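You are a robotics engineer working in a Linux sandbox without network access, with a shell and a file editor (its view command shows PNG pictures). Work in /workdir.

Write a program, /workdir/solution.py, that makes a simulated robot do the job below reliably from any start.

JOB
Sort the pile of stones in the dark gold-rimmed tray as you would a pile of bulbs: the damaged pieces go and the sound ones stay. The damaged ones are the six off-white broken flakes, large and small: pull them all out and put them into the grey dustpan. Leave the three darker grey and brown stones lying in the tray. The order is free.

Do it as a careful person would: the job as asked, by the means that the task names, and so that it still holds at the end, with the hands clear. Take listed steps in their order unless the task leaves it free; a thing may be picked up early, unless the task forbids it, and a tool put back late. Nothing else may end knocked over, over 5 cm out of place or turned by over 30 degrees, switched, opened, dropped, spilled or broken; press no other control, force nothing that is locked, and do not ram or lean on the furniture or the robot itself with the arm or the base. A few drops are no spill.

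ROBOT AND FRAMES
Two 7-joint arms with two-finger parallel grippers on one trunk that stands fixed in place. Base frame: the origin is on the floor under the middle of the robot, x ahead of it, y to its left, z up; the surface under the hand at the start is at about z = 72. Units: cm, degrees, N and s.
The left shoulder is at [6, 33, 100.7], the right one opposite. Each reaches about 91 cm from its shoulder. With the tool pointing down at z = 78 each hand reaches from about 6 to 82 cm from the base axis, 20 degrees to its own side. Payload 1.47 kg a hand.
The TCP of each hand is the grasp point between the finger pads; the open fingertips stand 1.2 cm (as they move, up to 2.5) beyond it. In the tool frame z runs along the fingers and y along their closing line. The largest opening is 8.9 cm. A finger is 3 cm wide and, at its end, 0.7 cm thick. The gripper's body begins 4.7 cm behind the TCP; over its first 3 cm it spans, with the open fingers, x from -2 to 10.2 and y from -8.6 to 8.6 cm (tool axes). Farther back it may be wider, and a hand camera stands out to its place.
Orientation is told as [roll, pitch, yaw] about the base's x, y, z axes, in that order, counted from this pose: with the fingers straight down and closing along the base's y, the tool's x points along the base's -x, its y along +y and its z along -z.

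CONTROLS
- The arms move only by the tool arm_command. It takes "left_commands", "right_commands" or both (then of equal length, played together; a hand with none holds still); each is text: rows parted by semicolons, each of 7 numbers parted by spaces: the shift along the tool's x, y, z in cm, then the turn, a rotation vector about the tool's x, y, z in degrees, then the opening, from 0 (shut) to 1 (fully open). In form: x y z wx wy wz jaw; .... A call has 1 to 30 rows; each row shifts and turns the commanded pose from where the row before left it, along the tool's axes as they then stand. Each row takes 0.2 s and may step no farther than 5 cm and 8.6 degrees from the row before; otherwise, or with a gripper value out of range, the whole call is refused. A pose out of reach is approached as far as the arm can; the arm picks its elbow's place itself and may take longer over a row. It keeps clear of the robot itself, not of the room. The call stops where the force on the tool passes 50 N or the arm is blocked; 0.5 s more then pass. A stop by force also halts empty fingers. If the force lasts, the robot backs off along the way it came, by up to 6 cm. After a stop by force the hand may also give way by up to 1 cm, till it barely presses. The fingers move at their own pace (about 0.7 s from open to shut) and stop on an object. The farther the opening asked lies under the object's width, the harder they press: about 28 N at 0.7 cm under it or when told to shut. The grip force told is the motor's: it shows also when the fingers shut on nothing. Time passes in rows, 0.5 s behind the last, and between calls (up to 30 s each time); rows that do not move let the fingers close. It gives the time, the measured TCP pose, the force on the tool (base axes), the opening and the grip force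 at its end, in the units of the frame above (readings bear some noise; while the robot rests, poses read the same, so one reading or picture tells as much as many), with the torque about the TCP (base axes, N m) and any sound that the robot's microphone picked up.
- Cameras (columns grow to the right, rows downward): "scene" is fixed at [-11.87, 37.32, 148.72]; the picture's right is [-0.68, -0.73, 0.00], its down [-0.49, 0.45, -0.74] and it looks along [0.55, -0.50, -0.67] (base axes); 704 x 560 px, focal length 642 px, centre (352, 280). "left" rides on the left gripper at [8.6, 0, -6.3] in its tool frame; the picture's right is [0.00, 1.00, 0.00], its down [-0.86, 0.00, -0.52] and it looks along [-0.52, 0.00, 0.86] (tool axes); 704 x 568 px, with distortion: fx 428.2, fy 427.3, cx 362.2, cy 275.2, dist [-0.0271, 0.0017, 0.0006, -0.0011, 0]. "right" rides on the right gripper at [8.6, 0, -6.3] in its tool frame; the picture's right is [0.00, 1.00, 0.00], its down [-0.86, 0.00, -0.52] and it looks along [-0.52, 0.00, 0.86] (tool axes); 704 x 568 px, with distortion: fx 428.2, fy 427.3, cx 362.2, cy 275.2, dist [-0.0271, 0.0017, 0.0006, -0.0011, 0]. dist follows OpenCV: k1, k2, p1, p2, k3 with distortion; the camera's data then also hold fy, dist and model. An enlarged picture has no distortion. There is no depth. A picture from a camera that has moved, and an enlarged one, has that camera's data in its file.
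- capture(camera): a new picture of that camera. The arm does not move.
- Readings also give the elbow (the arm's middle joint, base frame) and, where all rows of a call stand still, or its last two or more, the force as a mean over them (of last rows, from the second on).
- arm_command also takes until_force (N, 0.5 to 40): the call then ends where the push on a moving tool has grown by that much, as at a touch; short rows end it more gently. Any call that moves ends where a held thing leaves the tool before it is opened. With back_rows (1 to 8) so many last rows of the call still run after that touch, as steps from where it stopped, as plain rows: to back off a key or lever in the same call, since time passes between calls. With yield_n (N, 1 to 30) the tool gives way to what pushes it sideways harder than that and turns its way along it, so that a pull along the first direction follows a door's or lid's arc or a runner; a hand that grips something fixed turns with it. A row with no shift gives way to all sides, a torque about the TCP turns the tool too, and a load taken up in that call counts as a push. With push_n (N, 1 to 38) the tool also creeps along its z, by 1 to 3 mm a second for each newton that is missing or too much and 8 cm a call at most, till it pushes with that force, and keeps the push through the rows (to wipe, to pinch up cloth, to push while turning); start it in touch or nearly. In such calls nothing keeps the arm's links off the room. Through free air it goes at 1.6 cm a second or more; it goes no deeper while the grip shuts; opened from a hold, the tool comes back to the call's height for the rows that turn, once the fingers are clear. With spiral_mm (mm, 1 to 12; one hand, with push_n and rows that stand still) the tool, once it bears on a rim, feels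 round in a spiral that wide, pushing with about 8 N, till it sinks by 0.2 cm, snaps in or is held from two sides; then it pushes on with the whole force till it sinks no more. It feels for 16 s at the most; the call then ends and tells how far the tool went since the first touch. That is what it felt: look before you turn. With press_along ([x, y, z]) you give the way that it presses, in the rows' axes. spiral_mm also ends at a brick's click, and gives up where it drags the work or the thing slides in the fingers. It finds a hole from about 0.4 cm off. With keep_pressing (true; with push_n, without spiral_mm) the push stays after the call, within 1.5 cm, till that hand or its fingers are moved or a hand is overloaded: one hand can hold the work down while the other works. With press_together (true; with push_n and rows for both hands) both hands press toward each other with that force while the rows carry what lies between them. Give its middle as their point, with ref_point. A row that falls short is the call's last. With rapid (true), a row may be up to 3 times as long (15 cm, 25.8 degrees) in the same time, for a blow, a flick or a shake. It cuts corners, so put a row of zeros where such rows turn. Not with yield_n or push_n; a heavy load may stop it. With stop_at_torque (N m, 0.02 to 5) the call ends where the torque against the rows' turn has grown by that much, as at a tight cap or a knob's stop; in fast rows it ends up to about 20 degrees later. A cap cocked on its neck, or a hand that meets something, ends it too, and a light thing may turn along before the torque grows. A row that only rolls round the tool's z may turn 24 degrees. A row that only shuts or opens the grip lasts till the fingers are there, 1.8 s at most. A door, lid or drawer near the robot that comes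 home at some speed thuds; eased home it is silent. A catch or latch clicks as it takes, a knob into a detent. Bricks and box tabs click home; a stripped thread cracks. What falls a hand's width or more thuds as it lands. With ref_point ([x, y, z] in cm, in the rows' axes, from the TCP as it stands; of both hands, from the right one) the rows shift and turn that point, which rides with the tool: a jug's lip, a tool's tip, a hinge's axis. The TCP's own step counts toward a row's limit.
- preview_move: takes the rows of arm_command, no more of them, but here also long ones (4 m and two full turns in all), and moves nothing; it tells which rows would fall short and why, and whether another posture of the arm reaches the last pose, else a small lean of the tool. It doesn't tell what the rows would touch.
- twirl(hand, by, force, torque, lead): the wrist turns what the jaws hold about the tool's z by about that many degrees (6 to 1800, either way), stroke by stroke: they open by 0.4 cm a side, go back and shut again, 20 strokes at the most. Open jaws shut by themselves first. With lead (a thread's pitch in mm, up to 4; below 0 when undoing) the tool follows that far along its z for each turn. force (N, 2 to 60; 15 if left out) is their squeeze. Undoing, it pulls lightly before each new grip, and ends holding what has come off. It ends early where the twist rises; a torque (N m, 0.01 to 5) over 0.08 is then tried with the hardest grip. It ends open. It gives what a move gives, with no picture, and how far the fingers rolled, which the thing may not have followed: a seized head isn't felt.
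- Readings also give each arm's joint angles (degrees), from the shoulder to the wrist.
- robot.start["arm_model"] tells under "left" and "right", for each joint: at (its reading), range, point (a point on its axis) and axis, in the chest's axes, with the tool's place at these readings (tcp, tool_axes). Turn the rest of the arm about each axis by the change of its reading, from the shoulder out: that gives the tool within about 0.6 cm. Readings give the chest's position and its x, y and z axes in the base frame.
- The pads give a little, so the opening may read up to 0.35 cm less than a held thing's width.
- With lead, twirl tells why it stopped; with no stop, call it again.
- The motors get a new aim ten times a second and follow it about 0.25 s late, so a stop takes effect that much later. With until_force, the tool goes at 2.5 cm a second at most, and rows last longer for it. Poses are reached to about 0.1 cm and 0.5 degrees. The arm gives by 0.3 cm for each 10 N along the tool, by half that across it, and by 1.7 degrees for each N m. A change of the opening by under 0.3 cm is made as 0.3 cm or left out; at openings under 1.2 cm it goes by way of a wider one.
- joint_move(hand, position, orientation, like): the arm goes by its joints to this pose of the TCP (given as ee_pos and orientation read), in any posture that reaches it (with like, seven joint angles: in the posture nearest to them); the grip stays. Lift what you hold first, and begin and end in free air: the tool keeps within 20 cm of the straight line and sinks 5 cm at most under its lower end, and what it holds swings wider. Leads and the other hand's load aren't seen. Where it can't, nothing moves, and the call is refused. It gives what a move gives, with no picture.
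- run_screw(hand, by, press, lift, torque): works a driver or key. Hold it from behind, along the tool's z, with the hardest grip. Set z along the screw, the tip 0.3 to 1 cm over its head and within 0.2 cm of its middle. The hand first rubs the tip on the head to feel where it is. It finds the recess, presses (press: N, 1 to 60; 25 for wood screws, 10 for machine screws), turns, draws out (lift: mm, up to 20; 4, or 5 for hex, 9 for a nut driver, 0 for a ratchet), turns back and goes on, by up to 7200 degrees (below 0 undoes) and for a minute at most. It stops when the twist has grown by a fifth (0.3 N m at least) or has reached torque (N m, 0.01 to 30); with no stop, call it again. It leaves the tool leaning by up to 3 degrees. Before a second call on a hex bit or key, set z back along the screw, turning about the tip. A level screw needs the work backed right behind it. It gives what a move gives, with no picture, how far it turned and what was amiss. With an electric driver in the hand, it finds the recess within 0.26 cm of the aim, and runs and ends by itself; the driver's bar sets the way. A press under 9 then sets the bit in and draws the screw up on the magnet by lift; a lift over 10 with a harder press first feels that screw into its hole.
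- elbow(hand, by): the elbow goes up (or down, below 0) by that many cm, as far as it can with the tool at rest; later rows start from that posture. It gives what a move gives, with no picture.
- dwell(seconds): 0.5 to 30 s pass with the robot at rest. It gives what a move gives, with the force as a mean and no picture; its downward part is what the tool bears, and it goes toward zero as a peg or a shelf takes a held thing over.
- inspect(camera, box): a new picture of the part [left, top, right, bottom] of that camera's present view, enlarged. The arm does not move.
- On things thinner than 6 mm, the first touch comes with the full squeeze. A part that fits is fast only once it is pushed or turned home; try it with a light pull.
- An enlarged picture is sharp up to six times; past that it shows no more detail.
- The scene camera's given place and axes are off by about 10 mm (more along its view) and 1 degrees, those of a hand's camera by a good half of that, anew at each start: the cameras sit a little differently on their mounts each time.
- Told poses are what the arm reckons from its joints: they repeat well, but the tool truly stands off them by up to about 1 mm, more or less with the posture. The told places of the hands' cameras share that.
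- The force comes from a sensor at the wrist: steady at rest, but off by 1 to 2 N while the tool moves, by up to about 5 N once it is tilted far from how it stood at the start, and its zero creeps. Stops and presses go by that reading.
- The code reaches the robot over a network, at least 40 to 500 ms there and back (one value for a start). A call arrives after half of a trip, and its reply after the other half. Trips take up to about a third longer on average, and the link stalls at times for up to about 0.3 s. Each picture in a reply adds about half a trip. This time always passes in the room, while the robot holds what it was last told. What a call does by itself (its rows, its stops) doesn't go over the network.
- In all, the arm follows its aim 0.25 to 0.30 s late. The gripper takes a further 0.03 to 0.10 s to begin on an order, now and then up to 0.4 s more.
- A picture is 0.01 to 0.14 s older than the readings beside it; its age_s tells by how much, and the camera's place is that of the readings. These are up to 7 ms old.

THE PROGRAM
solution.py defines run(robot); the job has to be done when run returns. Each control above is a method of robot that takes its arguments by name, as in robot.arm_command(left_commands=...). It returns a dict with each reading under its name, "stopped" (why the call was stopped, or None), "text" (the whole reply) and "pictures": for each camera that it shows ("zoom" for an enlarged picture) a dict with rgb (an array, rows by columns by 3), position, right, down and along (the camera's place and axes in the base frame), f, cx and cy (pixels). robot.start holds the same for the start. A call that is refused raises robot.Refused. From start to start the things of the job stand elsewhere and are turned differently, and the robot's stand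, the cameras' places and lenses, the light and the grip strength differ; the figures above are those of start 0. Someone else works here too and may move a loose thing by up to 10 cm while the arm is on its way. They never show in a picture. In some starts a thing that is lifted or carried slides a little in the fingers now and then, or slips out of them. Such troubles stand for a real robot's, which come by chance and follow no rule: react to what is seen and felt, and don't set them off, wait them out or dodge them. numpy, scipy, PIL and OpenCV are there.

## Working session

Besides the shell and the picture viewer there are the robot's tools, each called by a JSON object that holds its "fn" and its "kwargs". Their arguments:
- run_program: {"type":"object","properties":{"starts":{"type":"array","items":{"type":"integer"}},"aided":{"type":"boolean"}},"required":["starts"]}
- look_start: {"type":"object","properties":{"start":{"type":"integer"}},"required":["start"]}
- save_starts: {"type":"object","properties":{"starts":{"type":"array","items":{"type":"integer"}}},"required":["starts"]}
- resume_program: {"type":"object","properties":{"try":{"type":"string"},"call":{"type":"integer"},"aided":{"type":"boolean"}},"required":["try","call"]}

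Start 0 reads:
time_s: 0.0
left_ee_pos: [37.68, 26.85, 110.43]
left_orientation: [0.0, 0.1, 0.0]
left_contact_force: [0.0, 0.0, 0.0]
left_wrist_torque: [0.0, 0.0, 0.0]
left_finger_gap: 8.89
left_grasp_force: 0.0
left_joint angles: [46.1, -33.5, -24.4, 121.4, -13.1, 89.7, -154.5]
left_elbow: [-0.9, 43.3, 127.81]
right_ee_pos: [37.79, -10.43, 106.93]
right_orientation: [0.0, -0.1, -0.1]
right_contact_force: [0.0, 0.0, 0.0]
right_wrist_torque: [0.0, 0.0, 0.0]
right_finger_gap: 8.89
right_grasp_force: 0.0
right_joint angles: [47.3, -17.6, -10.1, 117.8, -3.1, 79.5, -141.6]
right_elbow: [4.0, -36.5, 130.19]
chest position: [-0.01, -0.01, 100.71]
chest axes: [[1.0, -0.0002, 0.0], [0.0002, 1.0, 0.0], [0.0, 0.0, 1.0]]
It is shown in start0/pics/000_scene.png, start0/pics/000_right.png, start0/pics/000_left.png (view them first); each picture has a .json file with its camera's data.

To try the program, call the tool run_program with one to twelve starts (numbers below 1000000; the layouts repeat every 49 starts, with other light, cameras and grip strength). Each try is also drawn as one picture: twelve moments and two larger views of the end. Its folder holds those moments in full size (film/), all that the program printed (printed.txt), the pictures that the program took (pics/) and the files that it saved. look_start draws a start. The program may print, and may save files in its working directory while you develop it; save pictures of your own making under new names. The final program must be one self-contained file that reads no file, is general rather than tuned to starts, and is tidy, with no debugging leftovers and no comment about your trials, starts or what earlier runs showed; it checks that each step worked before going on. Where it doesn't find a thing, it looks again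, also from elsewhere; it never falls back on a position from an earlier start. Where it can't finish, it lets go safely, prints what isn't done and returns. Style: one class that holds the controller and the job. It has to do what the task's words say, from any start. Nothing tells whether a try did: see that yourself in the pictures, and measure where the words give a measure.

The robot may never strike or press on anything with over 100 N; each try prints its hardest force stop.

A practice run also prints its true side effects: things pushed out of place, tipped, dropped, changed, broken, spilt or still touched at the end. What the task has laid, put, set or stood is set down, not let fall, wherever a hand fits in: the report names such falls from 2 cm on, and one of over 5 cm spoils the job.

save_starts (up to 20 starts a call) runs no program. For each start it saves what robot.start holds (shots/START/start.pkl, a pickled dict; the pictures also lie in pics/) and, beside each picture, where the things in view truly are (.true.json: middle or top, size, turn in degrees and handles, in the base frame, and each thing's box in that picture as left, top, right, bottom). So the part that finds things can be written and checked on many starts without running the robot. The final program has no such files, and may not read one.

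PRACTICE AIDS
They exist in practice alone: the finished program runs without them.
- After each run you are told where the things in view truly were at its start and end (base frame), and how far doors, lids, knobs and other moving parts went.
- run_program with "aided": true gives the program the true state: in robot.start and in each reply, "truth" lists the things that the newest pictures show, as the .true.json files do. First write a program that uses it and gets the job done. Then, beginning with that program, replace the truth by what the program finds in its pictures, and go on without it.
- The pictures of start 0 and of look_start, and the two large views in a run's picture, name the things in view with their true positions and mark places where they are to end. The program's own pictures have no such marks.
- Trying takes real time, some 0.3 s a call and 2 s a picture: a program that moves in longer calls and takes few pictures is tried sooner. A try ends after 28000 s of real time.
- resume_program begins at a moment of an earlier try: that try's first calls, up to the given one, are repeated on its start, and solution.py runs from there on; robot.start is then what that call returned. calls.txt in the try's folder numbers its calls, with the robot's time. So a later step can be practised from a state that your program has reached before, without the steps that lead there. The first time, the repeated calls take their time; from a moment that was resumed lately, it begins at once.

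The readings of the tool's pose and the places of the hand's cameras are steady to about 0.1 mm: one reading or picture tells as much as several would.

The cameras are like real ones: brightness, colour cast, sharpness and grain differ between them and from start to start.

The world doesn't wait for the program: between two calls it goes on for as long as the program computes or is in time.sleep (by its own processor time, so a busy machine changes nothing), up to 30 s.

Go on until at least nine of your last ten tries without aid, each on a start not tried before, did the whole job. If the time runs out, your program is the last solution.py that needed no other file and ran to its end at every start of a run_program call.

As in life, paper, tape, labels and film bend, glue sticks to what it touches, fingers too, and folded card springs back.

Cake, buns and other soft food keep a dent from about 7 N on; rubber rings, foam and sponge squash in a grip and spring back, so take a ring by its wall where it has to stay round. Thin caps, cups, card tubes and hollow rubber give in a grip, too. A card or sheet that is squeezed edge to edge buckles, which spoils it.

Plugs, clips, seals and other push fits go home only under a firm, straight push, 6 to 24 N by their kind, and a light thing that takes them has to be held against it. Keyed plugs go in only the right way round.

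```bash
cd /workdir && ls -laR . | head -50 && cat start0/pics/*.json && nproc && free -g && python3 -c "import cv2, scipy, numpy; print(cv2.__version__, scipy.__version__, numpy.__version__)"; pip list 2>/dev/null
```

```text
.:
total 16
drwxr-xr-x  4 agent agent 4096 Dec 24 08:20 .
drwxr-xr-x 22 root  root  4096 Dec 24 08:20 ..
drwxr-xr-x  2 agent agent 4096 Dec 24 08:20 pics
drwxr-xr-x  3 agent agent 4096 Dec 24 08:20 start0

./pics:
total 8
drwxr-xr-x 2 agent agent 4096 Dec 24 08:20 .
drwxr-xr-x 4 agent agent 4096 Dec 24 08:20 ..

./start0:
total 12
drwxr-xr-x 3 agent agent 4096 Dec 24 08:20 .
drwxr-xr-x 4 agent agent 4096 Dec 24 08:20 ..
drwxr-xr-x 2 agent agent 4096 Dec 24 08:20 pics

./start0/pics:
total 1748
drwxr-xr-x 2 agent agent   4096 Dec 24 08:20 .
drwxr-xr-x 3 agent agent   4096 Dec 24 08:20 ..
-rw-r--r-- 1 agent agent    269 Jan  1  1970 000_left.json
-rw-r--r-- 1 agent agent 583506 Jan  1  1970 000_left.png
-rw-r--r-- 1 agent agent    273 Jan  1  1970 000_right.json
-rw-r--r-- 1 agent agent 580807 Jan  1  1970 000_right.png
-rw-r--r-- 1 agent agent    198 Jan  1  1970 000_scene.json
-rw-r--r-- 1 agent agent 600004 Jan  1  1970 000_scene.png
{"position": [29.1, 26.88, 116.7], "right": [-0.0017, 1.0, 0.0004], "down": [0.8562, 0.0012, 0.5165], "along": [0.5165, 0.0013, -0.8562], "f": 428.2, "cx": 362.2, "cy": 275.2, "fy": 427.3, "dist": [-0.0271, 0.0017, 0.0006, -0.0011, 0], "model": "radial", "age_s": 0.04}{"position": [29.09, -10.29, 113.19], "right": [0.0002, 1.0, 0.0003], "down": [0.8547, -0.0003, 0.5191], "along": [0.5191, 0.0001, -0.8547], "f": 428.2, "cx": 362.2, "cy": 275.2, "fy": 427.3, "dist": [-0.0271, 0.0017, 0.0006, -0.0011, 0], "model": "radial", "age_s": 0.027}{"position": [-11.87, 37.32, 148.72], "right": [-0.6786, -0.7345, 0.0], "down": [-0.4924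, 0.4549, -0.7421], "along": [0.5451, -0.5035, -0.6703], "f": 642.2, "cx": 352.0, "cy": 280.0, "age_s": 0.106}2
               total        used        free      shared  buff/cache   available
Mem:               3           0           3           0           0           3
Swap:              0           0           0
4.12.0 1.16.1 2.3.5
```

View /workdir/start0/pics/000_scene.png

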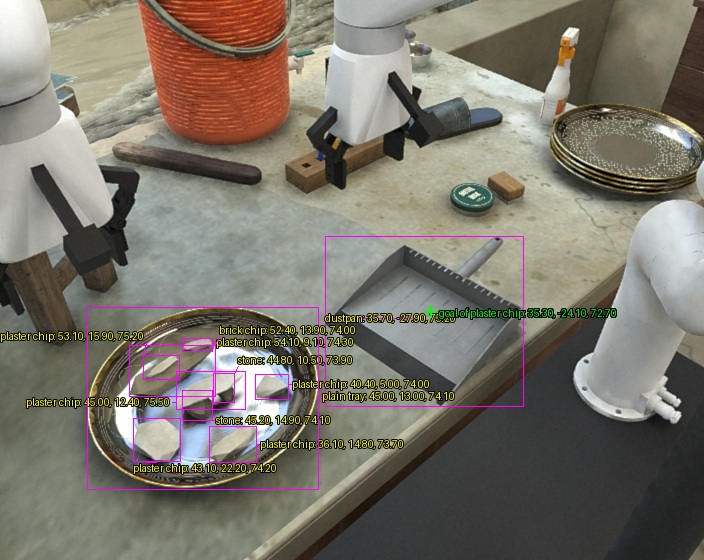

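View /workdir/start0/pics/000_right.png

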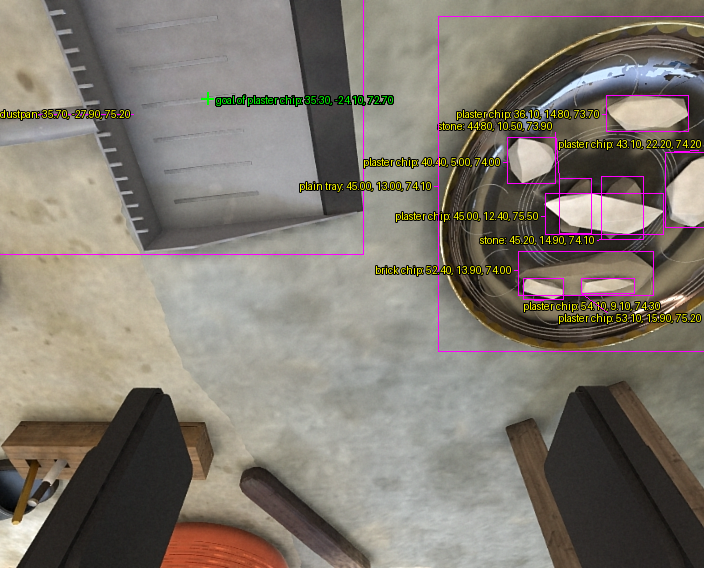

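View /workdir/start0/pics/000_left.png

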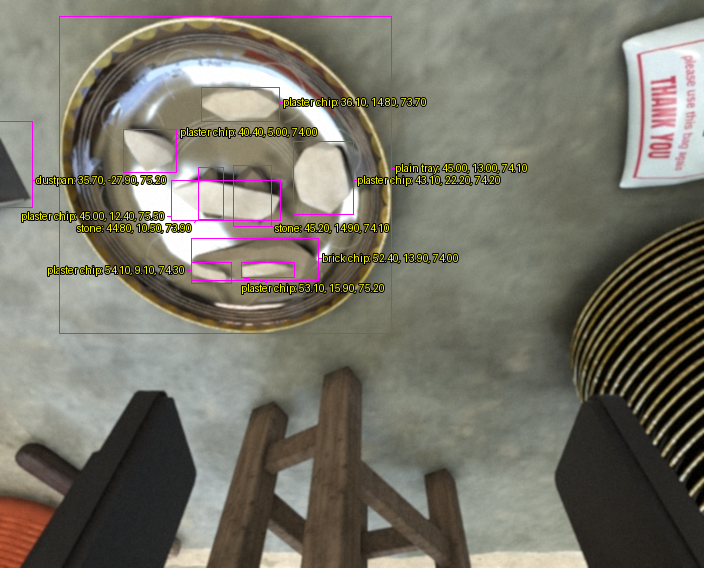

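{"fn": "save_starts", "kwargs": {"starts": [0,1,2,3,4,5,6,7,8,9,10,11,12,13,14,15,16,17,18,19]}}

```text
shots/0: start.pkl, pics/000_scene.true.json, pics/000_right.true.json, pics/000_left.true.json
shots/1: start.pkl, pics/000_scene.true.json, pics/000_right.true.json, pics/000_left.true.json
shots/2: start.pkl, pics/000_scene.true.json, pics/000_right.true.json, pics/000_left.true.json
shots/3: start.pkl, pics/000_scene.true.json, pics/000_right.true.json, pics/000_left.true.json
shots/4: start.pkl, pics/000_scene.true.json, pics/000_right.true.json, pics/000_left.true.json
shots/5: start.pkl, pics/000_scene.true.json, pics/000_right.true.json, pics/000_left.true.json
shots/6: start.pkl, pics/000_scene.true.json, pics/000_right.true.json, pics/000_left.true.json
shots/7: start.pkl, pics/000_scene.true.json, pics/000_right.true.json, pics/000_left.true.json
shots/8: start.pkl, pics/000_scene.true.json, pics/000_right.true.json, pics/000_left.true.json
shots/9: start.pkl, pics/000_scene.true.json, pics/000_right.true.json, pics/000_left.true.json
shots/10: start.pkl, pics/000_scene.true.json, pics/000_right.true.json, pics/000_left.true.json
shots/11: start.pkl, pics/000_scene.true.json, pics/000_right.true.json, pics/000_left.true.json
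shots/12: start.pkl, pics/000_scene.true.json, pics/000_right.true.json, pics/000_left.true.json
shots/13: start.pkl, pics/000_scene.true.json, pics/000_right.true.json, pics/000_left.true.json
shots/14: start.pkl, pics/000_scene.true.json, pics/000_right.true.json, pics/000_left.true.json
shots/15: start.pkl, pics/000_scene.true.json, pics/000_right.true.json, pics/000_left.true.json
shots/16: start.pkl, pics/000_scene.true.json, pics/000_right.true.json, pics/000_left.true.json
shots/17: start.pkl, pics/000_scene.true.json, pics/000_right.true.json, pics/000_left.true.json
shots/18: start.pkl, pics/000_scene.true.json, pics/000_right.true.json, pics/000_left.true.json
shots/19: start.pkl, pics/000_scene.true.json, pics/000_right.true.json, pics/000_left.true.json
```

```bash
cd /workdir && ls -R shots/0 && cat shots/0/pics/000_scene.true.json && echo && cat shots/0/pics/000_left.true.json && python3 -c "
import pickle
d=pickle.load(open('shots/0/start.pkl','rb'))
for k,v in d.items():
    if k=='pictures':
        for c,p in v.items(): print(c,{a:(b if a!='rgb' else (b.shape,b.dtype)) for a,b in p.items()})
    else: print(k,repr(v))
"
```

```text
shots/0:
pics
start.pkl

shots/0/pics:
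000_left.json
000_left.png
000_left.true.json
000_right.json
000_right.png
000_right.true.json
000_scene.json
000_scene.png
000_scene.true.json
{"time_s": 0.0, "things": [{"name": "plaster chip", "centre": [54.1, 9.1, 74.3], "size": [4.5, 2.5, 1.2], "yaw": -99.0, "tilt": 24, "foot_top_z": [72.9, 75.8], "box": [182, 338, 212, 351]}, {"name": "dustpan", "centre": [35.7, -27.9, 75.2], "size": [34.3, 24.5, 6.4], "yaw": 96.0, "tilt": 0, "foot_top_z": [72.0, 78.4], "handles": [[36.9, -39.7, 76.9]], "box": [325, 236, 523, 406]}, {"name": "plaster chip", "centre": [53.1, 15.9, 75.2], "size": [6.0, 1.8, 1.0], "yaw": -90.0, "tilt": 4, "foot_top_z": [74.6, 75.7], "box": [143, 355, 179, 379]}, {"name": "plaster chip", "centre": [45.0, 12.4, 75.5], "size": [11.5, 4.0, 1.4], "yaw": -93.0, "tilt": 9, "foot_top_z": [74.1, 77.0], "box": [176, 371, 245, 409]}, {"name": "plaster chip", "centre": [43.1, 22.2, 74.2], "size": [7.5, 6.2, 2.0], "yaw": 0.0, "tilt": 2, "foot_top_z": [73.1, 75.3], "box": [133, 418, 180, 461]}, {"name": "plaster chip", "centre": [36.1, 14.8, 73.7], "size": [7.5, 3.0, 1.2], "yaw": -90.0, "tilt": 0, "foot_top_z": [73.1, 74.3], "box": [209, 426, 256, 462]}, {"name": "plaster chip", "centre": [40.4, 5.0, 74.0], "size": [4.0, 5.0, 1.6], "yaw": -30.0, "tilt": 5, "foot_top_z": [73.0, 75.1], "box": [255, 374, 288, 399]}, {"name": "stone", "centre": [45.2, 14.9, 74.1], "size": [6.5, 4.0, 2.0], "yaw": 0.0, "tilt": 0, "foot_top_z": [73.1, 75.1], "box": [182, 390, 212, 420]}, {"name": "stone", "centre": [44.8, 10.5, 73.9], "size": [5.5, 2.5, 1.6], "yaw": 0.0, "tilt": 0, "foot_top_z": [73.1, 74.7], "box": [213, 373, 234, 402]}, {"name": "plain tray", "centre": [45.0, 13.0, 74.1], "size": [32.2, 32.2, 4.2], "yaw": -90.0, "tilt": 0, "foot_top_z": [72.0, 76.2], "box": [87, 307, 318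, 489]}, {"name": "brick chip", "centre": [52.4, 13.9, 74.0], "size": [15.0, 5.0, 1.6], "yaw": -90.0, "tilt": 7, "foot_top_z": [72.8, 75.2], "box": [129, 345, 215, 396]}]}
{"time_s": 0.0, "things": [{"name": "plaster chip", "centre": [54.1, 9.1, 74.3], "size": [4.5, 2.5, 1.2], "yaw": -99.0, "tilt": 24, "foot_top_z": [72.9, 75.8], "box": [191, 262, 231, 283]}, {"name": "dustpan", "centre": [35.7, -27.9, 75.2], "size": [34.3, 24.5, 6.4], "yaw": 96.0, "tilt": 0, "foot_top_z": [72.0, 78.4], "handles": [[36.9, -39.7, 76.9]], "box": [-9, 121, 32, 207]}, {"name": "plaster chip", "centre": [53.1, 15.9, 75.2], "size": [6.0, 1.8, 1.0], "yaw": -90.0, "tilt": 4, "foot_top_z": [74.6, 75.7], "box": [241, 262, 294, 277]}, {"name": "plaster chip", "centre": [45.0, 12.4, 75.5], "size": [11.5, 4.0, 1.4], "yaw": -93.0, "tilt": 9, "foot_top_z": [74.1, 77.0], "box": [171, 180, 280, 220]}, {"name": "plaster chip", "centre": [43.1, 22.2, 74.2], "size": [7.5, 6.2, 2.0], "yaw": 0.0, "tilt": 2, "foot_top_z": [73.1, 75.3], "box": [293, 141, 353, 214]}, {"name": "plaster chip", "centre": [36.1, 14.8, 73.7], "size": [7.5, 3.0, 1.2], "yaw": -90.0, "tilt": 0, "foot_top_z": [73.1, 74.3], "box": [201, 87, 279, 121]}, {"name": "plaster chip", "centre": [40.4, 5.0, 74.0], "size": [4.0, 5.0, 1.6], "yaw": -30.0, "tilt": 5, "foot_top_z": [73.0, 75.1], "box": [123, 129, 176, 172]}, {"name": "stone", "centre": [45.2, 14.9, 74.1], "size": [6.5, 4.0, 2.0], "yaw": 0.0, "tilt": 0, "foot_top_z": [73.1, 75.1], "box": [233, 165, 271, 226]}, {"name": "stone", "centre": [44.8, 10.5, 73.9], "size": [5.5, 2.5, 1.6], "yaw": 0.0, "tilt": 0, "foot_top_z": [73.1, 74.7], "box": [198, 167, 223, 219]}, {"name": "plain tray", "centre": [45.0, 13.0, 74.1], "size": [32.2, 32.2, 4.2], "yaw": -90.0, "tilt": 0, "foot_top_z": [72.0, 76.2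], "box": [59, 16, 391, 333]}, {"name": "brick chip", "centre": [52.4, 13.9, 74.0], "size": [15.0, 5.0, 1.6], "yaw": -90.0, "tilt": 7, "foot_top_z": [72.8, 75.2], "box": [191, 238, 318, 280]}]}stopped None
text 'time_s: 0.0\nleft_ee_pos: [37.68, 26.85, 110.43]\nleft_orientation: [0.0, 0.1, 0.0]\nleft_contact_force: [0.0, 0.0, 0.0]\nleft_wrist_torque: [0.0, 0.0, 0.0]\nleft_finger_gap: 8.89\nleft_grasp_force: 0.0\nleft_joint angles: [46.1, -33.5, -24.4, 121.4, -13.1, 89.7, -154.5]\nleft_elbow: [-0.9, 43.3, 127.81]\nright_ee_pos: [37.79, -10.43, 106.93]\nright_orientation: [0.0, -0.1, -0.1]\nright_contact_force: [0.0, 0.0, 0.0]\nright_wrist_torque: [0.0, 0.0, 0.0]\nright_finger_gap: 8.89\nright_grasp_force: 0.0\nright_joint angles: [47.3, -17.6, -10.1, 117.8, -3.1, 79.5, -141.6]\nright_elbow: [4.0, -36.5, 130.19]\nchest position: [-0.01, -0.01, 100.71]\nchest axes: [[1.0, -0.0002, 0.0], [0.0002, 1.0, 0.0], [0.0, 0.0, 1.0]]'
time_s 0.0
left_ee_pos [37.68, 26.85, 110.43]
left_orientation [0.0, 0.1, 0.0]
left_contact_force [0.0, 0.0, 0.0]
left_wrist_torque [0.0, 0.0, 0.0]
left_finger_gap 8.89
left_grasp_force 0.0
left_joint angles [46.1, -33.5, -24.4, 121.4, -13.1, 89.7, -154.5]
left_elbow [-0.9, 43.3, 127.81]
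right_ee_pos [37.79, -10.43, 106.93]
right_orientation [0.0, -0.1, -0.1]
right_contact_force [0.0, 0.0, 0.0]
right_wrist_torque [0.0, 0.0, 0.0]
right_finger_gap 8.89
right_grasp_force 0.0
right_joint angles [47.3, -17.6, -10.1, 117.8, -3.1, 79.5, -141.6]
right_elbow [4.0, -36.5, 130.19]
chest position [-0.01, -0.01, 100.71]
chest axes [[1.0, -0.0002, 0.0], [0.0002, 1.0, 0.0], [0.0, 0.0, 1.0]]
scene {'position': array([-11.87,  37.32, 148.72]), 'right': array([-0.6786, -0.7345,  0.    ]), 'down': array([-0.4924,  0.4549, -0.7421]), 'along': array([ 0.5451, -0.5035, -0.6703]), 'f': 642.2, 'cx': 352.0, 'cy': 280.0, 'age_s': 0.106, 'rgb': ((560, 704, 3), dtype('uint8'))}
right {'position': array([ 29.09, -10.29, 113.19]), 'right': array([2.e-04, 1.e+00, 3.e-04]), 'down': array([ 8.547e-01, -3.000e-04,  5.191e-01]), 'along': array([ 5.191e-01,  1.000e-04, -8.547e-01]), 'f': 428.2, 'cx': 362.2, 'cy': 275.2, 'fy': 427.3, 'dist': array([-0.0271,  0.0017,  0.0006, -0.0011,  0.    ]), 'model': 'radial', 'age_s': 0.027, 'rgb': ((568, 704, 3), dtype('uint8'))}
left {'position': array([ 29.1 ,  26.88, 116.7 ]), 'right': array([-1.7e-03,  1.0e+00,  4.0e-04]), 'down': array([0.8562, 0.0012, 0.5165]), 'along': array([ 0.5165,  0.0013, -0.8562]), 'f': 428.2, 'cx': 362.2, 'cy': 275.2, 'fy': 427.3, 'dist': array([-0.0271,  0.0017,  0.0006, -0.0011,  0.    ]), 'model': 'radial', 'age_s': 0.04, 'rgb': ((568, 704, 3), dtype('uint8'))}
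arm_model {'left': {'at': [46.06, -33.46, -24.37, 121.38, -13.13, 89.75, -154.53], 'range': [[-175.0, 175.0], [-116.0, 118.0], [-175.0, 175.0], [-3.0, 181.0], [-175.0, 175.0], [-95.0, 178.0], [-175.0, 175.0]], 'point': [[6.0, 33.0, 0.0], [6.0, 33.0, 0.0], [-5.21, 44.63, 24.45], [-0.88, 43.26, 27.08], [30.85, 30.13, 34.43], [30.85, 30.13, 34.43], [37.7, 26.87, 24.72]], 'axis': [[0.0, 0.0, -1.0], [0.7201, 0.6939, 0.0], [0.3825, -0.397, -0.8343], [0.417, 0.88, -0.2275], [-0.9031, 0.4294, 0.0058], [0.4294, 0.9031, -0.0004], [0.0014, -0.0002, 1.0]], 'slides': [False, False, False, False, False, False, False], 'tcp': [37.68, 26.87, 9.74], 'tool_axes': [[-1.0, -0.0007, 0.0014], [-0.0007, 1.0, 0.0002], [-0.0014, 0.0002, -1.0]]}, 'right': {'at': [47.34, -17.65, -10.08, 117.83, -3.12, 79.47, -141.63], 'range': [[-175.0, 175.0], [-116.0, 118.0], [-175.0, 175.0], [-3.0, 181.0], [-175.0, 175.0], [-95.0, 178.0], [-175.0, 175.0]], 'point': [[6.0, -33.0, 0.0], [6.0, -33.0, 0.0], [-0.02, -39.53, 27.92], [3.99, -36.53, 29.49], [31.79, -15.12, 30.9], [31.79, -15.12, 30.9], [37.77, -10.4, 21.21]], 'axis': [[0.0, 0.0, 1.0], [-0.7354, 0.6776, 0.0], [-0.2054, -0.223, 0.9529], [-0.6111, 0.7898, 0.053], [0.7719, 0.6094, -0.181], [-0.6197, 0.7848, -0.0004], [0.0017, 0.0008, -1.0]], 'slides': [False, False, False, False, False, False, False], 'tcp': [37.8, -10.39, 6.23], 'tool_axes': [[-1.0, 0.0013, -0.0017], [0.0013, 1.0, 0.0008], [0.0017, 0.0008, -1.0]]}}
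```

```bash
cd /workdir && mkdir -p dev && cat > dev/mont.py <<'E'
import sys,cv2,numpy as np
def mont(ims,cols,sc=1.0,labels=None):
    ims=[cv2.resize(i,None,fx=sc,fy=sc,interpolation=cv2.INTER_AREA) if sc!=1 else i.copy() for i in ims]
    h=max(i.shape[0] for i in ims);w=max(i.shape[1] for i in ims)
    rows=(len(ims)+cols-1)//cols
    out=np.zeros((rows*h,cols*w,3),np.uint8)
    for k,i in enumerate(ims):
        if i.ndim==2:i=cv2.cvtColor(i,cv2.COLOR_GRAY2BGR)
        if labels: cv2.putText(i,str(labels[k]),(4,18),0,0.6,(0,255,255),2)
        out[k//cols*h:k//cols*h+i.shape[0],k%cols*w:k%cols*w+i.shape[1]]=i
    return out
if __name__=='__main__':
    o,cols,sc=sys.argv[1],int(sys.argv[2]),float(sys.argv[3])
    fs=sys.argv[4:]
    cv2.imwrite(o,mont([cv2.imread(f) for f in fs],cols,sc,[f.replace('shots/','').replace('pics/','')[-22:-4] for f in fs]))
E
python3 dev/mont.py dev/m.png 4 0.6 $(for i in $(seq 0 11); do echo shots/$i/pics/000_scene.png; done)
```

```text
(no output)
```

View /workdir/dev/m.png

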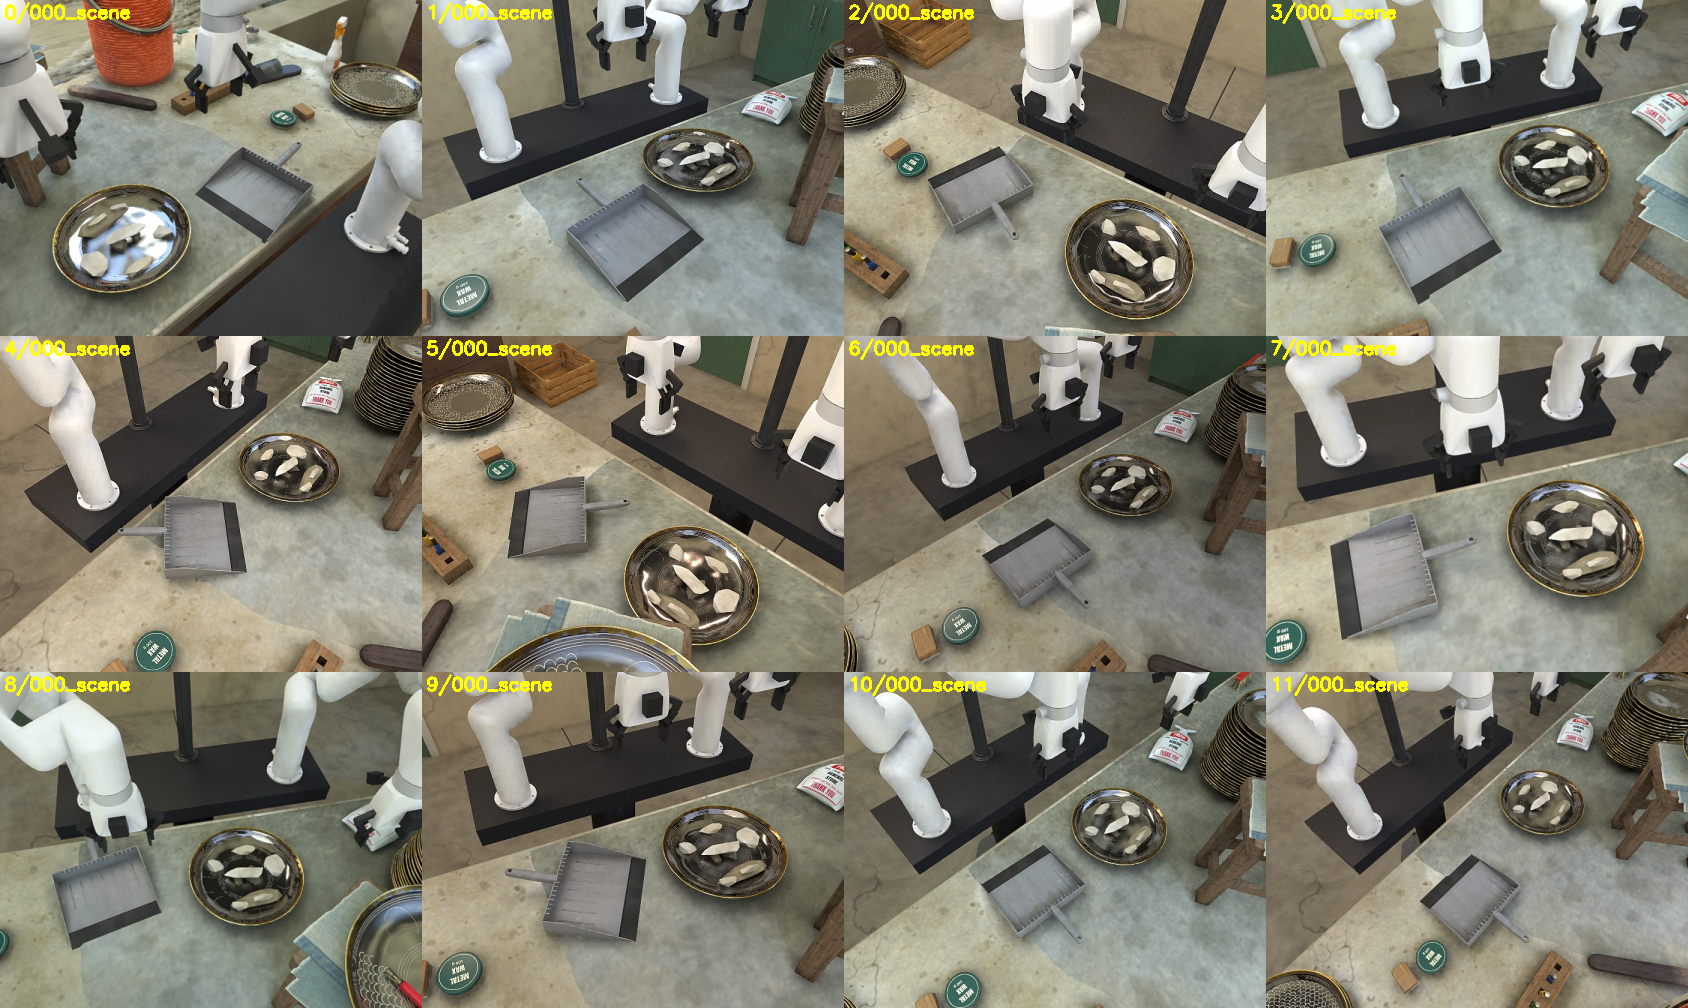

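{"fn": "save_starts", "kwargs": {"starts": [20,21,22,23,24,25,26,27,28,29,30,31,32,33,34,35,36,37,38,39]}}

```text
shots/20: start.pkl, pics/000_scene.true.json, pics/000_right.true.json, pics/000_left.true.json
shots/21: start.pkl, pics/000_scene.true.json, pics/000_right.true.json, pics/000_left.true.json
shots/22: start.pkl, pics/000_scene.true.json, pics/000_right.true.json, pics/000_left.true.json
shots/23: start.pkl, pics/000_scene.true.json, pics/000_right.true.json, pics/000_left.true.json
shots/24: start.pkl, pics/000_scene.true.json, pics/000_right.true.json, pics/000_left.true.json
shots/25: start.pkl, pics/000_scene.true.json, pics/000_right.true.json, pics/000_left.true.json
shots/26: start.pkl, pics/000_scene.true.json, pics/000_right.true.json, pics/000_left.true.json
shots/27: start.pkl, pics/000_scene.true.json, pics/000_right.true.json, pics/000_left.true.json
shots/28: start.pkl, pics/000_scene.true.json, pics/000_right.true.json, pics/000_left.true.json
shots/29: start.pkl, pics/000_scene.true.json, pics/000_right.true.json, pics/000_left.true.json
shots/30: start.pkl, pics/000_scene.true.json, pics/000_right.true.json, pics/000_left.true.json
shots/31: start.pkl, pics/000_scene.true.json, pics/000_right.true.json, pics/000_left.true.json
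shots/32: start.pkl, pics/000_scene.true.json, pics/000_right.true.json, pics/000_left.true.json
shots/33: start.pkl, pics/000_scene.true.json, pics/000_right.true.json, pics/000_left.true.json
shots/34: start.pkl, pics/000_scene.true.json, pics/000_right.true.json, pics/000_left.true.json
shots/35: start.pkl, pics/000_scene.true.json, pics/000_right.true.json, pics/000_left.true.json
shots/36: start.pkl, pics/000_scene.true.json, pics/000_right.true.json, pics/000_left.true.json
shots/37: start.pkl, pics/000_scene.true.json, pics/000_right.true.json, pics/000_left.true.json
shots/38: start.pkl, pics/000_scene.true.json, pics/000_right.true.json, pics/000_left.true.json
shots/39: start.pkl, pics/000_scene.true.json, pics/000_right.true.json, pics/000_left.true.json
```

{"fn": "save_starts", "kwargs": {"starts": [40,41,42,43,44,45,46,47,48,49,50,51,52,53,54,55,56,57,58,59]}}

```text
shots/40: start.pkl, pics/000_scene.true.json, pics/000_right.true.json, pics/000_left.true.json
shots/41: start.pkl, pics/000_scene.true.json, pics/000_right.true.json, pics/000_left.true.json
shots/42: start.pkl, pics/000_scene.true.json, pics/000_right.true.json, pics/000_left.true.json
shots/43: start.pkl, pics/000_scene.true.json, pics/000_right.true.json, pics/000_left.true.json
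shots/44: start.pkl, pics/000_scene.true.json, pics/000_right.true.json, pics/000_left.true.json
shots/45: start.pkl, pics/000_scene.true.json, pics/000_right.true.json, pics/000_left.true.json
shots/46: start.pkl, pics/000_scene.true.json, pics/000_right.true.json, pics/000_left.true.json
shots/47: start.pkl, pics/000_scene.true.json, pics/000_right.true.json, pics/000_left.true.json
shots/48: start.pkl, pics/000_scene.true.json, pics/000_right.true.json, pics/000_left.true.json
shots/49: start.pkl, pics/000_scene.true.json, pics/000_right.true.json, pics/000_left.true.json
shots/50: start.pkl, pics/000_scene.true.json, pics/000_right.true.json, pics/000_left.true.json
shots/51: start.pkl, pics/000_scene.true.json, pics/000_right.true.json, pics/000_left.true.json
shots/52: start.pkl, pics/000_scene.true.json, pics/000_right.true.json, pics/000_left.true.json
shots/53: start.pkl, pics/000_scene.true.json, pics/000_right.true.json, pics/000_left.true.json
shots/54: start.pkl, pics/000_scene.true.json, pics/000_right.true.json, pics/000_left.true.json
shots/55: start.pkl, pics/000_scene.true.json, pics/000_right.true.json, pics/000_left.true.json
shots/56: start.pkl, pics/000_scene.true.json, pics/000_right.true.json, pics/000_left.true.json
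shots/57: start.pkl, pics/000_scene.true.json, pics/000_right.true.json, pics/000_left.true.json
shots/58: start.pkl, pics/000_scene.true.json, pics/000_right.true.json, pics/000_left.true.json
shots/59: start.pkl, pics/000_scene.true.json, pics/000_right.true.json, pics/000_left.true.json
```

```bash
cd /workdir && cat > dev/stats.py <<'E'
import json,pickle,numpy as np,glob
def truth(s):
    T={}
    for c in ['scene','left','right']:
        for t in json.load(open(f'/workdir/shots/{s}/pics/000_{c}.true.json'))['things']:
            T[(t['name'],tuple(t['size']))]=t
    return T
if __name__=='__main__':
  for s in range(60):
    T=truth(s); d=pickle.load(open(f'shots/{s}/start.pkl','rb'))
    tr=[t for k,t in T.items() if k[0]=='plain tray'][0]; dp=[t for k,t in T.items() if k[0]=='dustpan'][0]
    print(s,len(T),'tray',tr['centre'],tr['yaw'],tr['size'][0],'pan',dp['centre'],dp['yaw'],dp['size'][0],'L',d['left_ee_pos'],'R',d['right_ee_pos'],'cam',d['pictures']['scene']['position'].round(0),d['chest position'][2],d['pictures']['right']['f'])
E
python3 dev/stats.py
```

```text
0 11 tray [45.0, 13.0, 74.1] -90.0 32.2 pan [35.7, -27.9, 75.2] 96.0 34.3 L [37.68, 26.85, 110.43] R [37.79, -10.43, 106.93] cam [-12.  37. 149.] 100.71 428.2
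1 11 tray [45.0, 13.0, 74.1] -90.0 32.2 pan [52.7, -19.4, 75.2] 7.0 34.3 L [39.89, 23.59, 109.46] R [38.39, -7.75, 107.35] cam [103. -50. 135.] 100.69 428.2
2 11 tray [45.0, 8.0, 74.1] -90.0 32.2 pan [49.5, -33.1, 75.2] -116.0 34.3 L [41.16, 21.13, 104.49] R [43.23, -16.55, 107.09] cam [ 89.  11. 166.] 100.7 428.2
3 11 tray [45.0, 13.0, 74.1] -90.0 32.2 pan [53.0, -26.2, 75.2] 15.0 34.3 L [37.95, 26.57, 106.7] R [44.69, -11.93, 105.61] cam [106. -27. 156.] 100.7 428.2
4 11 tray [62.5, 69.4, 96.3] -72.0 32.2 pan [35.7, -28.2, 75.2] 43.0 34.3 L [44.86, 33.38, 105.46] R [38.25, -8.37, 109.56] cam [ 77. -66. 151.] 100.71 428.2
5 11 tray [50.0, 13.0, 74.1] -90.0 32.2 pan [54.6, -25.3, 75.2] -43.0 34.3 L [38.58, 25.59, 108.42] R [37.0, -12.75, 108.3] cam [ 94.  34. 157.] 100.71 428.2
6 11 tray [50.0, 8.0, 74.1] -90.0 32.2 pan [58.5, -33.6, 75.2] 177.0 34.3 L [36.05, 15.33, 108.94] R [43.8, -15.09, 106.63] cam [ 99. -62. 148.] 100.71 428.2
7 11 tray [50.0, 18.0, 74.1] -90.0 32.2 pan [46.6, -22.1, 75.2] -88.0 34.3 L [38.89, 25.07, 108.33] R [45.95, -5.45, 104.67] cam [ 92. -17. 160.] 100.72 428.2
8 9 tray [61.6, 63.0, 87.4] -144.0 32.2 pan [37.1, -32.3, 75.2] 12.0 34.3 L [56.49, 32.69, 100.93] R [46.18, -21.16, 99.71] cam [ 95. -14. 161.] 100.7 428.2
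9 11 tray [50.0, 13.0, 74.1] -90.0 32.2 pan [45.2, -26.4, 75.2] 60.0 34.3 L [41.41, 20.73, 109.38] R [38.71, -5.83, 106.51] cam [103. -35. 152.] 100.7 428.2
10 11 tray [67.5, 69.4, 96.3] -72.0 32.2 pan [52.7, -23.5, 75.2] 175.0 34.3 L [46.65, 34.03, 105.28] R [38.68, -6.21, 107.43] cam [ 80. -46. 162.] 100.71 428.2
11 11 tray [50.0, 18.0, 74.1] -90.0 32.2 pan [59.2, -29.0, 75.2] 177.0 34.3 L [39.7, 23.76, 108.72] R [38.34, -7.88, 109.25] cam [ 78. -55. 164.] 100.7 428.2
12 11 tray [45.0, 13.0, 74.1] -90.0 32.2 pan [41.9, -27.8, 75.2] -132.0 34.3 L [40.84, 21.72, 108.98] R [44.77, -11.66, 102.04] cam [  6. -80. 141.] 100.7 428.2
13 11 tray [45.0, 8.0, 74.1] -90.0 32.2 pan [54.4, -32.3, 75.2] -62.0 34.3 L [39.83, 23.62, 109.7] R [43.41, -16.06, 103.62] cam [ 71. -87. 147.] 100.69 428.2
14 11 tray [45.0, 13.0, 74.1] -90.0 32.2 pan [45.3, -31.0, 75.2] -164.0 34.3 L [38.89, 25.11, 106.02] R [43.67, -15.43, 101.09] cam [117. -23. 137.] 100.72 428.2
15 11 tray [45.0, 18.0, 74.1] -90.0 32.2 pan [40.5, -17.7, 75.2] -19.0 34.3 L [37.37, 34.58, 109.67] R [45.65, -7.67, 100.29] cam [ 78.  44. 156.] 100.7 428.2
16 11 tray [45.0, 8.0, 74.1] -90.0 32.2 pan [57.3, -34.8, 75.2] 174.0 34.3 L [41.42, 20.79, 101.64] R [37.81, -10.27, 109.26] cam [122. -39. 137.] 100.71 428.2Traceback (most recent call last):
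  File "/workdir/dev/stats.py", line 10, in <module>
    T=truth(s); d=pickle.load(open(f'shots/{s}/start.pkl','rb'))
  File "/workdir/dev/stats.py", line 6, in truth
    T[(t['name'],tuple(t['size']))]=t
                       ~^^^^^^^^
KeyError: 'size'
```

```bash
cd /workdir && cat > dev/stats.py <<'E'
import json,pickle,numpy as np,glob
def truth(s):
    T={}
    for c in ['scene','left','right']:
        for t in json.load(open(f'/workdir/shots/{s}/pics/000_{c}.true.json'))['things']:
            T[(t['name'],str(t.get('centre',t.get('top'))))]=t
    return list(T.values())
if __name__=='__main__':
  for s in range(60):
    T=truth(s); d=pickle.load(open(f'shots/{s}/start.pkl','rb'))
    tr=[t for t in T if t['name']=='plain tray' and 'centre' in t and t['centre'][2]<75 and abs(t['centre'][1])<40][0]; dp=[t for t in T if t['name']=='dustpan'][0]
    print(s,len(T),'tray',tr['centre'],tr['yaw'],'pan',dp['centre'],dp['yaw'],'L',d['left_ee_pos'],'R',d['right_ee_pos'],'cam',d['pictures']['scene']['position'].round(0),d['pictures']['scene']['f'])
    for t in T:
        if t is not tr and t is not dp and t['name'] not in('plaster chip','stone','brick chip') or 'size' not in t: print('     ',{k:v for k,v in t.items() if k!='box'})
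E
python3 dev/stats.py
```

```text
0 11 tray [45.0, 13.0, 74.1] -90.0 pan [35.7, -27.9, 75.2] 96.0 L [37.68, 26.85, 110.43] R [37.79, -10.43, 106.93] cam [-12.  37. 149.] 642.2
1 11 tray [45.0, 13.0, 74.1] -90.0 pan [52.7, -19.4, 75.2] 7.0 L [39.89, 23.59, 109.46] R [38.39, -7.75, 107.35] cam [103. -50. 135.] 583.1
2 11 tray [45.0, 8.0, 74.1] -90.0 pan [49.5, -33.1, 75.2] -116.0 L [41.16, 21.13, 104.49] R [43.23, -16.55, 107.09] cam [ 89.  11. 166.] 627.7
3 11 tray [45.0, 13.0, 74.1] -90.0 pan [53.0, -26.2, 75.2] 15.0 L [37.95, 26.57, 106.7] R [44.69, -11.93, 105.61] cam [106. -27. 156.] 603.7
4 16 tray [45.0, 13.0, 74.1] -90.0 pan [35.7, -28.2, 75.2] 43.0 L [44.86, 33.38, 105.46] R [38.25, -8.37, 109.56] cam [ 77. -66. 151.] 567.4
      {'name': 'plain tray', 'centre': [62.2, 68.7, 95.2], 'size': [32.2, 32.2, 4.2], 'yaw': 36.0, 'tilt': 0, 'foot_top_z': [93.0, 97.3]}
      {'name': 'plain tray', 'centre': [62.0, 68.5, 94.1], 'size': [32.2, 32.2, 4.2], 'yaw': -90.0, 'tilt': 0, 'foot_top_z': [91.9, 96.2]}
      {'name': 'plain tray', 'centre': [61.7, 68.3, 93.0], 'size': [32.2, 32.2, 4.2], 'yaw': 36.0, 'tilt': 0, 'foot_top_z': [90.8, 95.1]}
      {'name': 'plain tray', 'centre': [61.7, 68.0, 91.8], 'size': [32.2, 32.2, 4.2], 'yaw': 72.0, 'tilt': 0, 'foot_top_z': [89.7, 94.0]}
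      {'name': 'plain tray', 'centre': [62.5, 69.4, 96.3], 'size': [32.2, 32.2, 4.2], 'yaw': -72.0, 'tilt': 0, 'foot_top_z': [94.2, 98.5]}
5 11 tray [50.0, 13.0, 74.1] -90.0 pan [54.6, -25.3, 75.2] -43.0 L [38.58, 25.59, 108.42] R [37.0, -12.75, 108.3] cam [ 94.  34. 157.] 630.5
6 11 tray [50.0, 8.0, 74.1] -90.0 pan [58.5, -33.6, 75.2] 177.0 L [36.05, 15.33, 108.94] R [43.8, -15.09, 106.63] cam [ 99. -62. 148.] 525.7
7 11 tray [50.0, 18.0, 74.1] -90.0 pan [46.6, -22.1, 75.2] -88.0 L [38.89, 25.07, 108.33] R [45.95, -5.45, 104.67] cam [ 92. -17. 160.] 690.9Traceback (most recent call last):
  File "/workdir/dev/stats.py", line 11, in <module>
    tr=[t for t in T if t['name']=='plain tray' and 'centre' in t and t['centre'][2]<75 and abs(t['centre'][1])<40][0]; dp=[t for t in T if t['name']=='dustpan'][0]
       ~~~~~~~~~~~~~~~~~~~~~~~~~~~~~~~~~~~~~~~~~~~~~~~~~~~~~~~~~~~~~~~~~~~~~~~~~~~~~~~~~~~~~~~~~~~~~~~~~~~~~~~~~~~~^^^
IndexError: list index out of range
```

```bash
cd /workdir && cat > dev/stats2.py <<'E'
from stats import *
from collections import defaultdict
D=defaultdict(list)
for s in range(60):
    T=truth(s)
    tr=[t for t in T if t['name']=='plain tray' and 'centre' in t and t['centre'][2]<75 and abs(t['centre'][1])<40][0]
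    for t in T:
        if t['name'] in('plaster chip','stone','brick chip') and 'size' in t:
            D[(t['name'],tuple(t['size']))].append([s,t['centre'][0]-tr['centre'][0],t['centre'][1]-tr['centre'][1],t['centre'][2],t['yaw'],t['tilt']]+t['foot_top_z'])
np.set_printoptions(suppress=True,precision=1,linewidth=200)
for k,v in D.items():
    v=np.array(v);print(k,len(v));print(' min',v.min(0)[1:]);print(' med',np.median(v,0)[1:]);print(' max',v.max(0)[1:])
E
cd dev; python3 stats2.py
```

```text
Traceback (most recent call last):
  File "/workdir/dev/stats2.py", line 6, in <module>
    tr=[t for t in T if t['name']=='plain tray' and 'centre' in t and t['centre'][2]<75 and abs(t['centre'][1])<40][0]
       ~~~~~~~~~~~~~~~~~~~~~~~~~~~~~~~~~~~~~~~~~~~~~~~~~~~~~~~~~~~~~~~~~~~~~~~~~~~~~~~~~~~~~~~~~~~~~~~~~~~~~~~~~~~~^^^
IndexError: list index out of range
```

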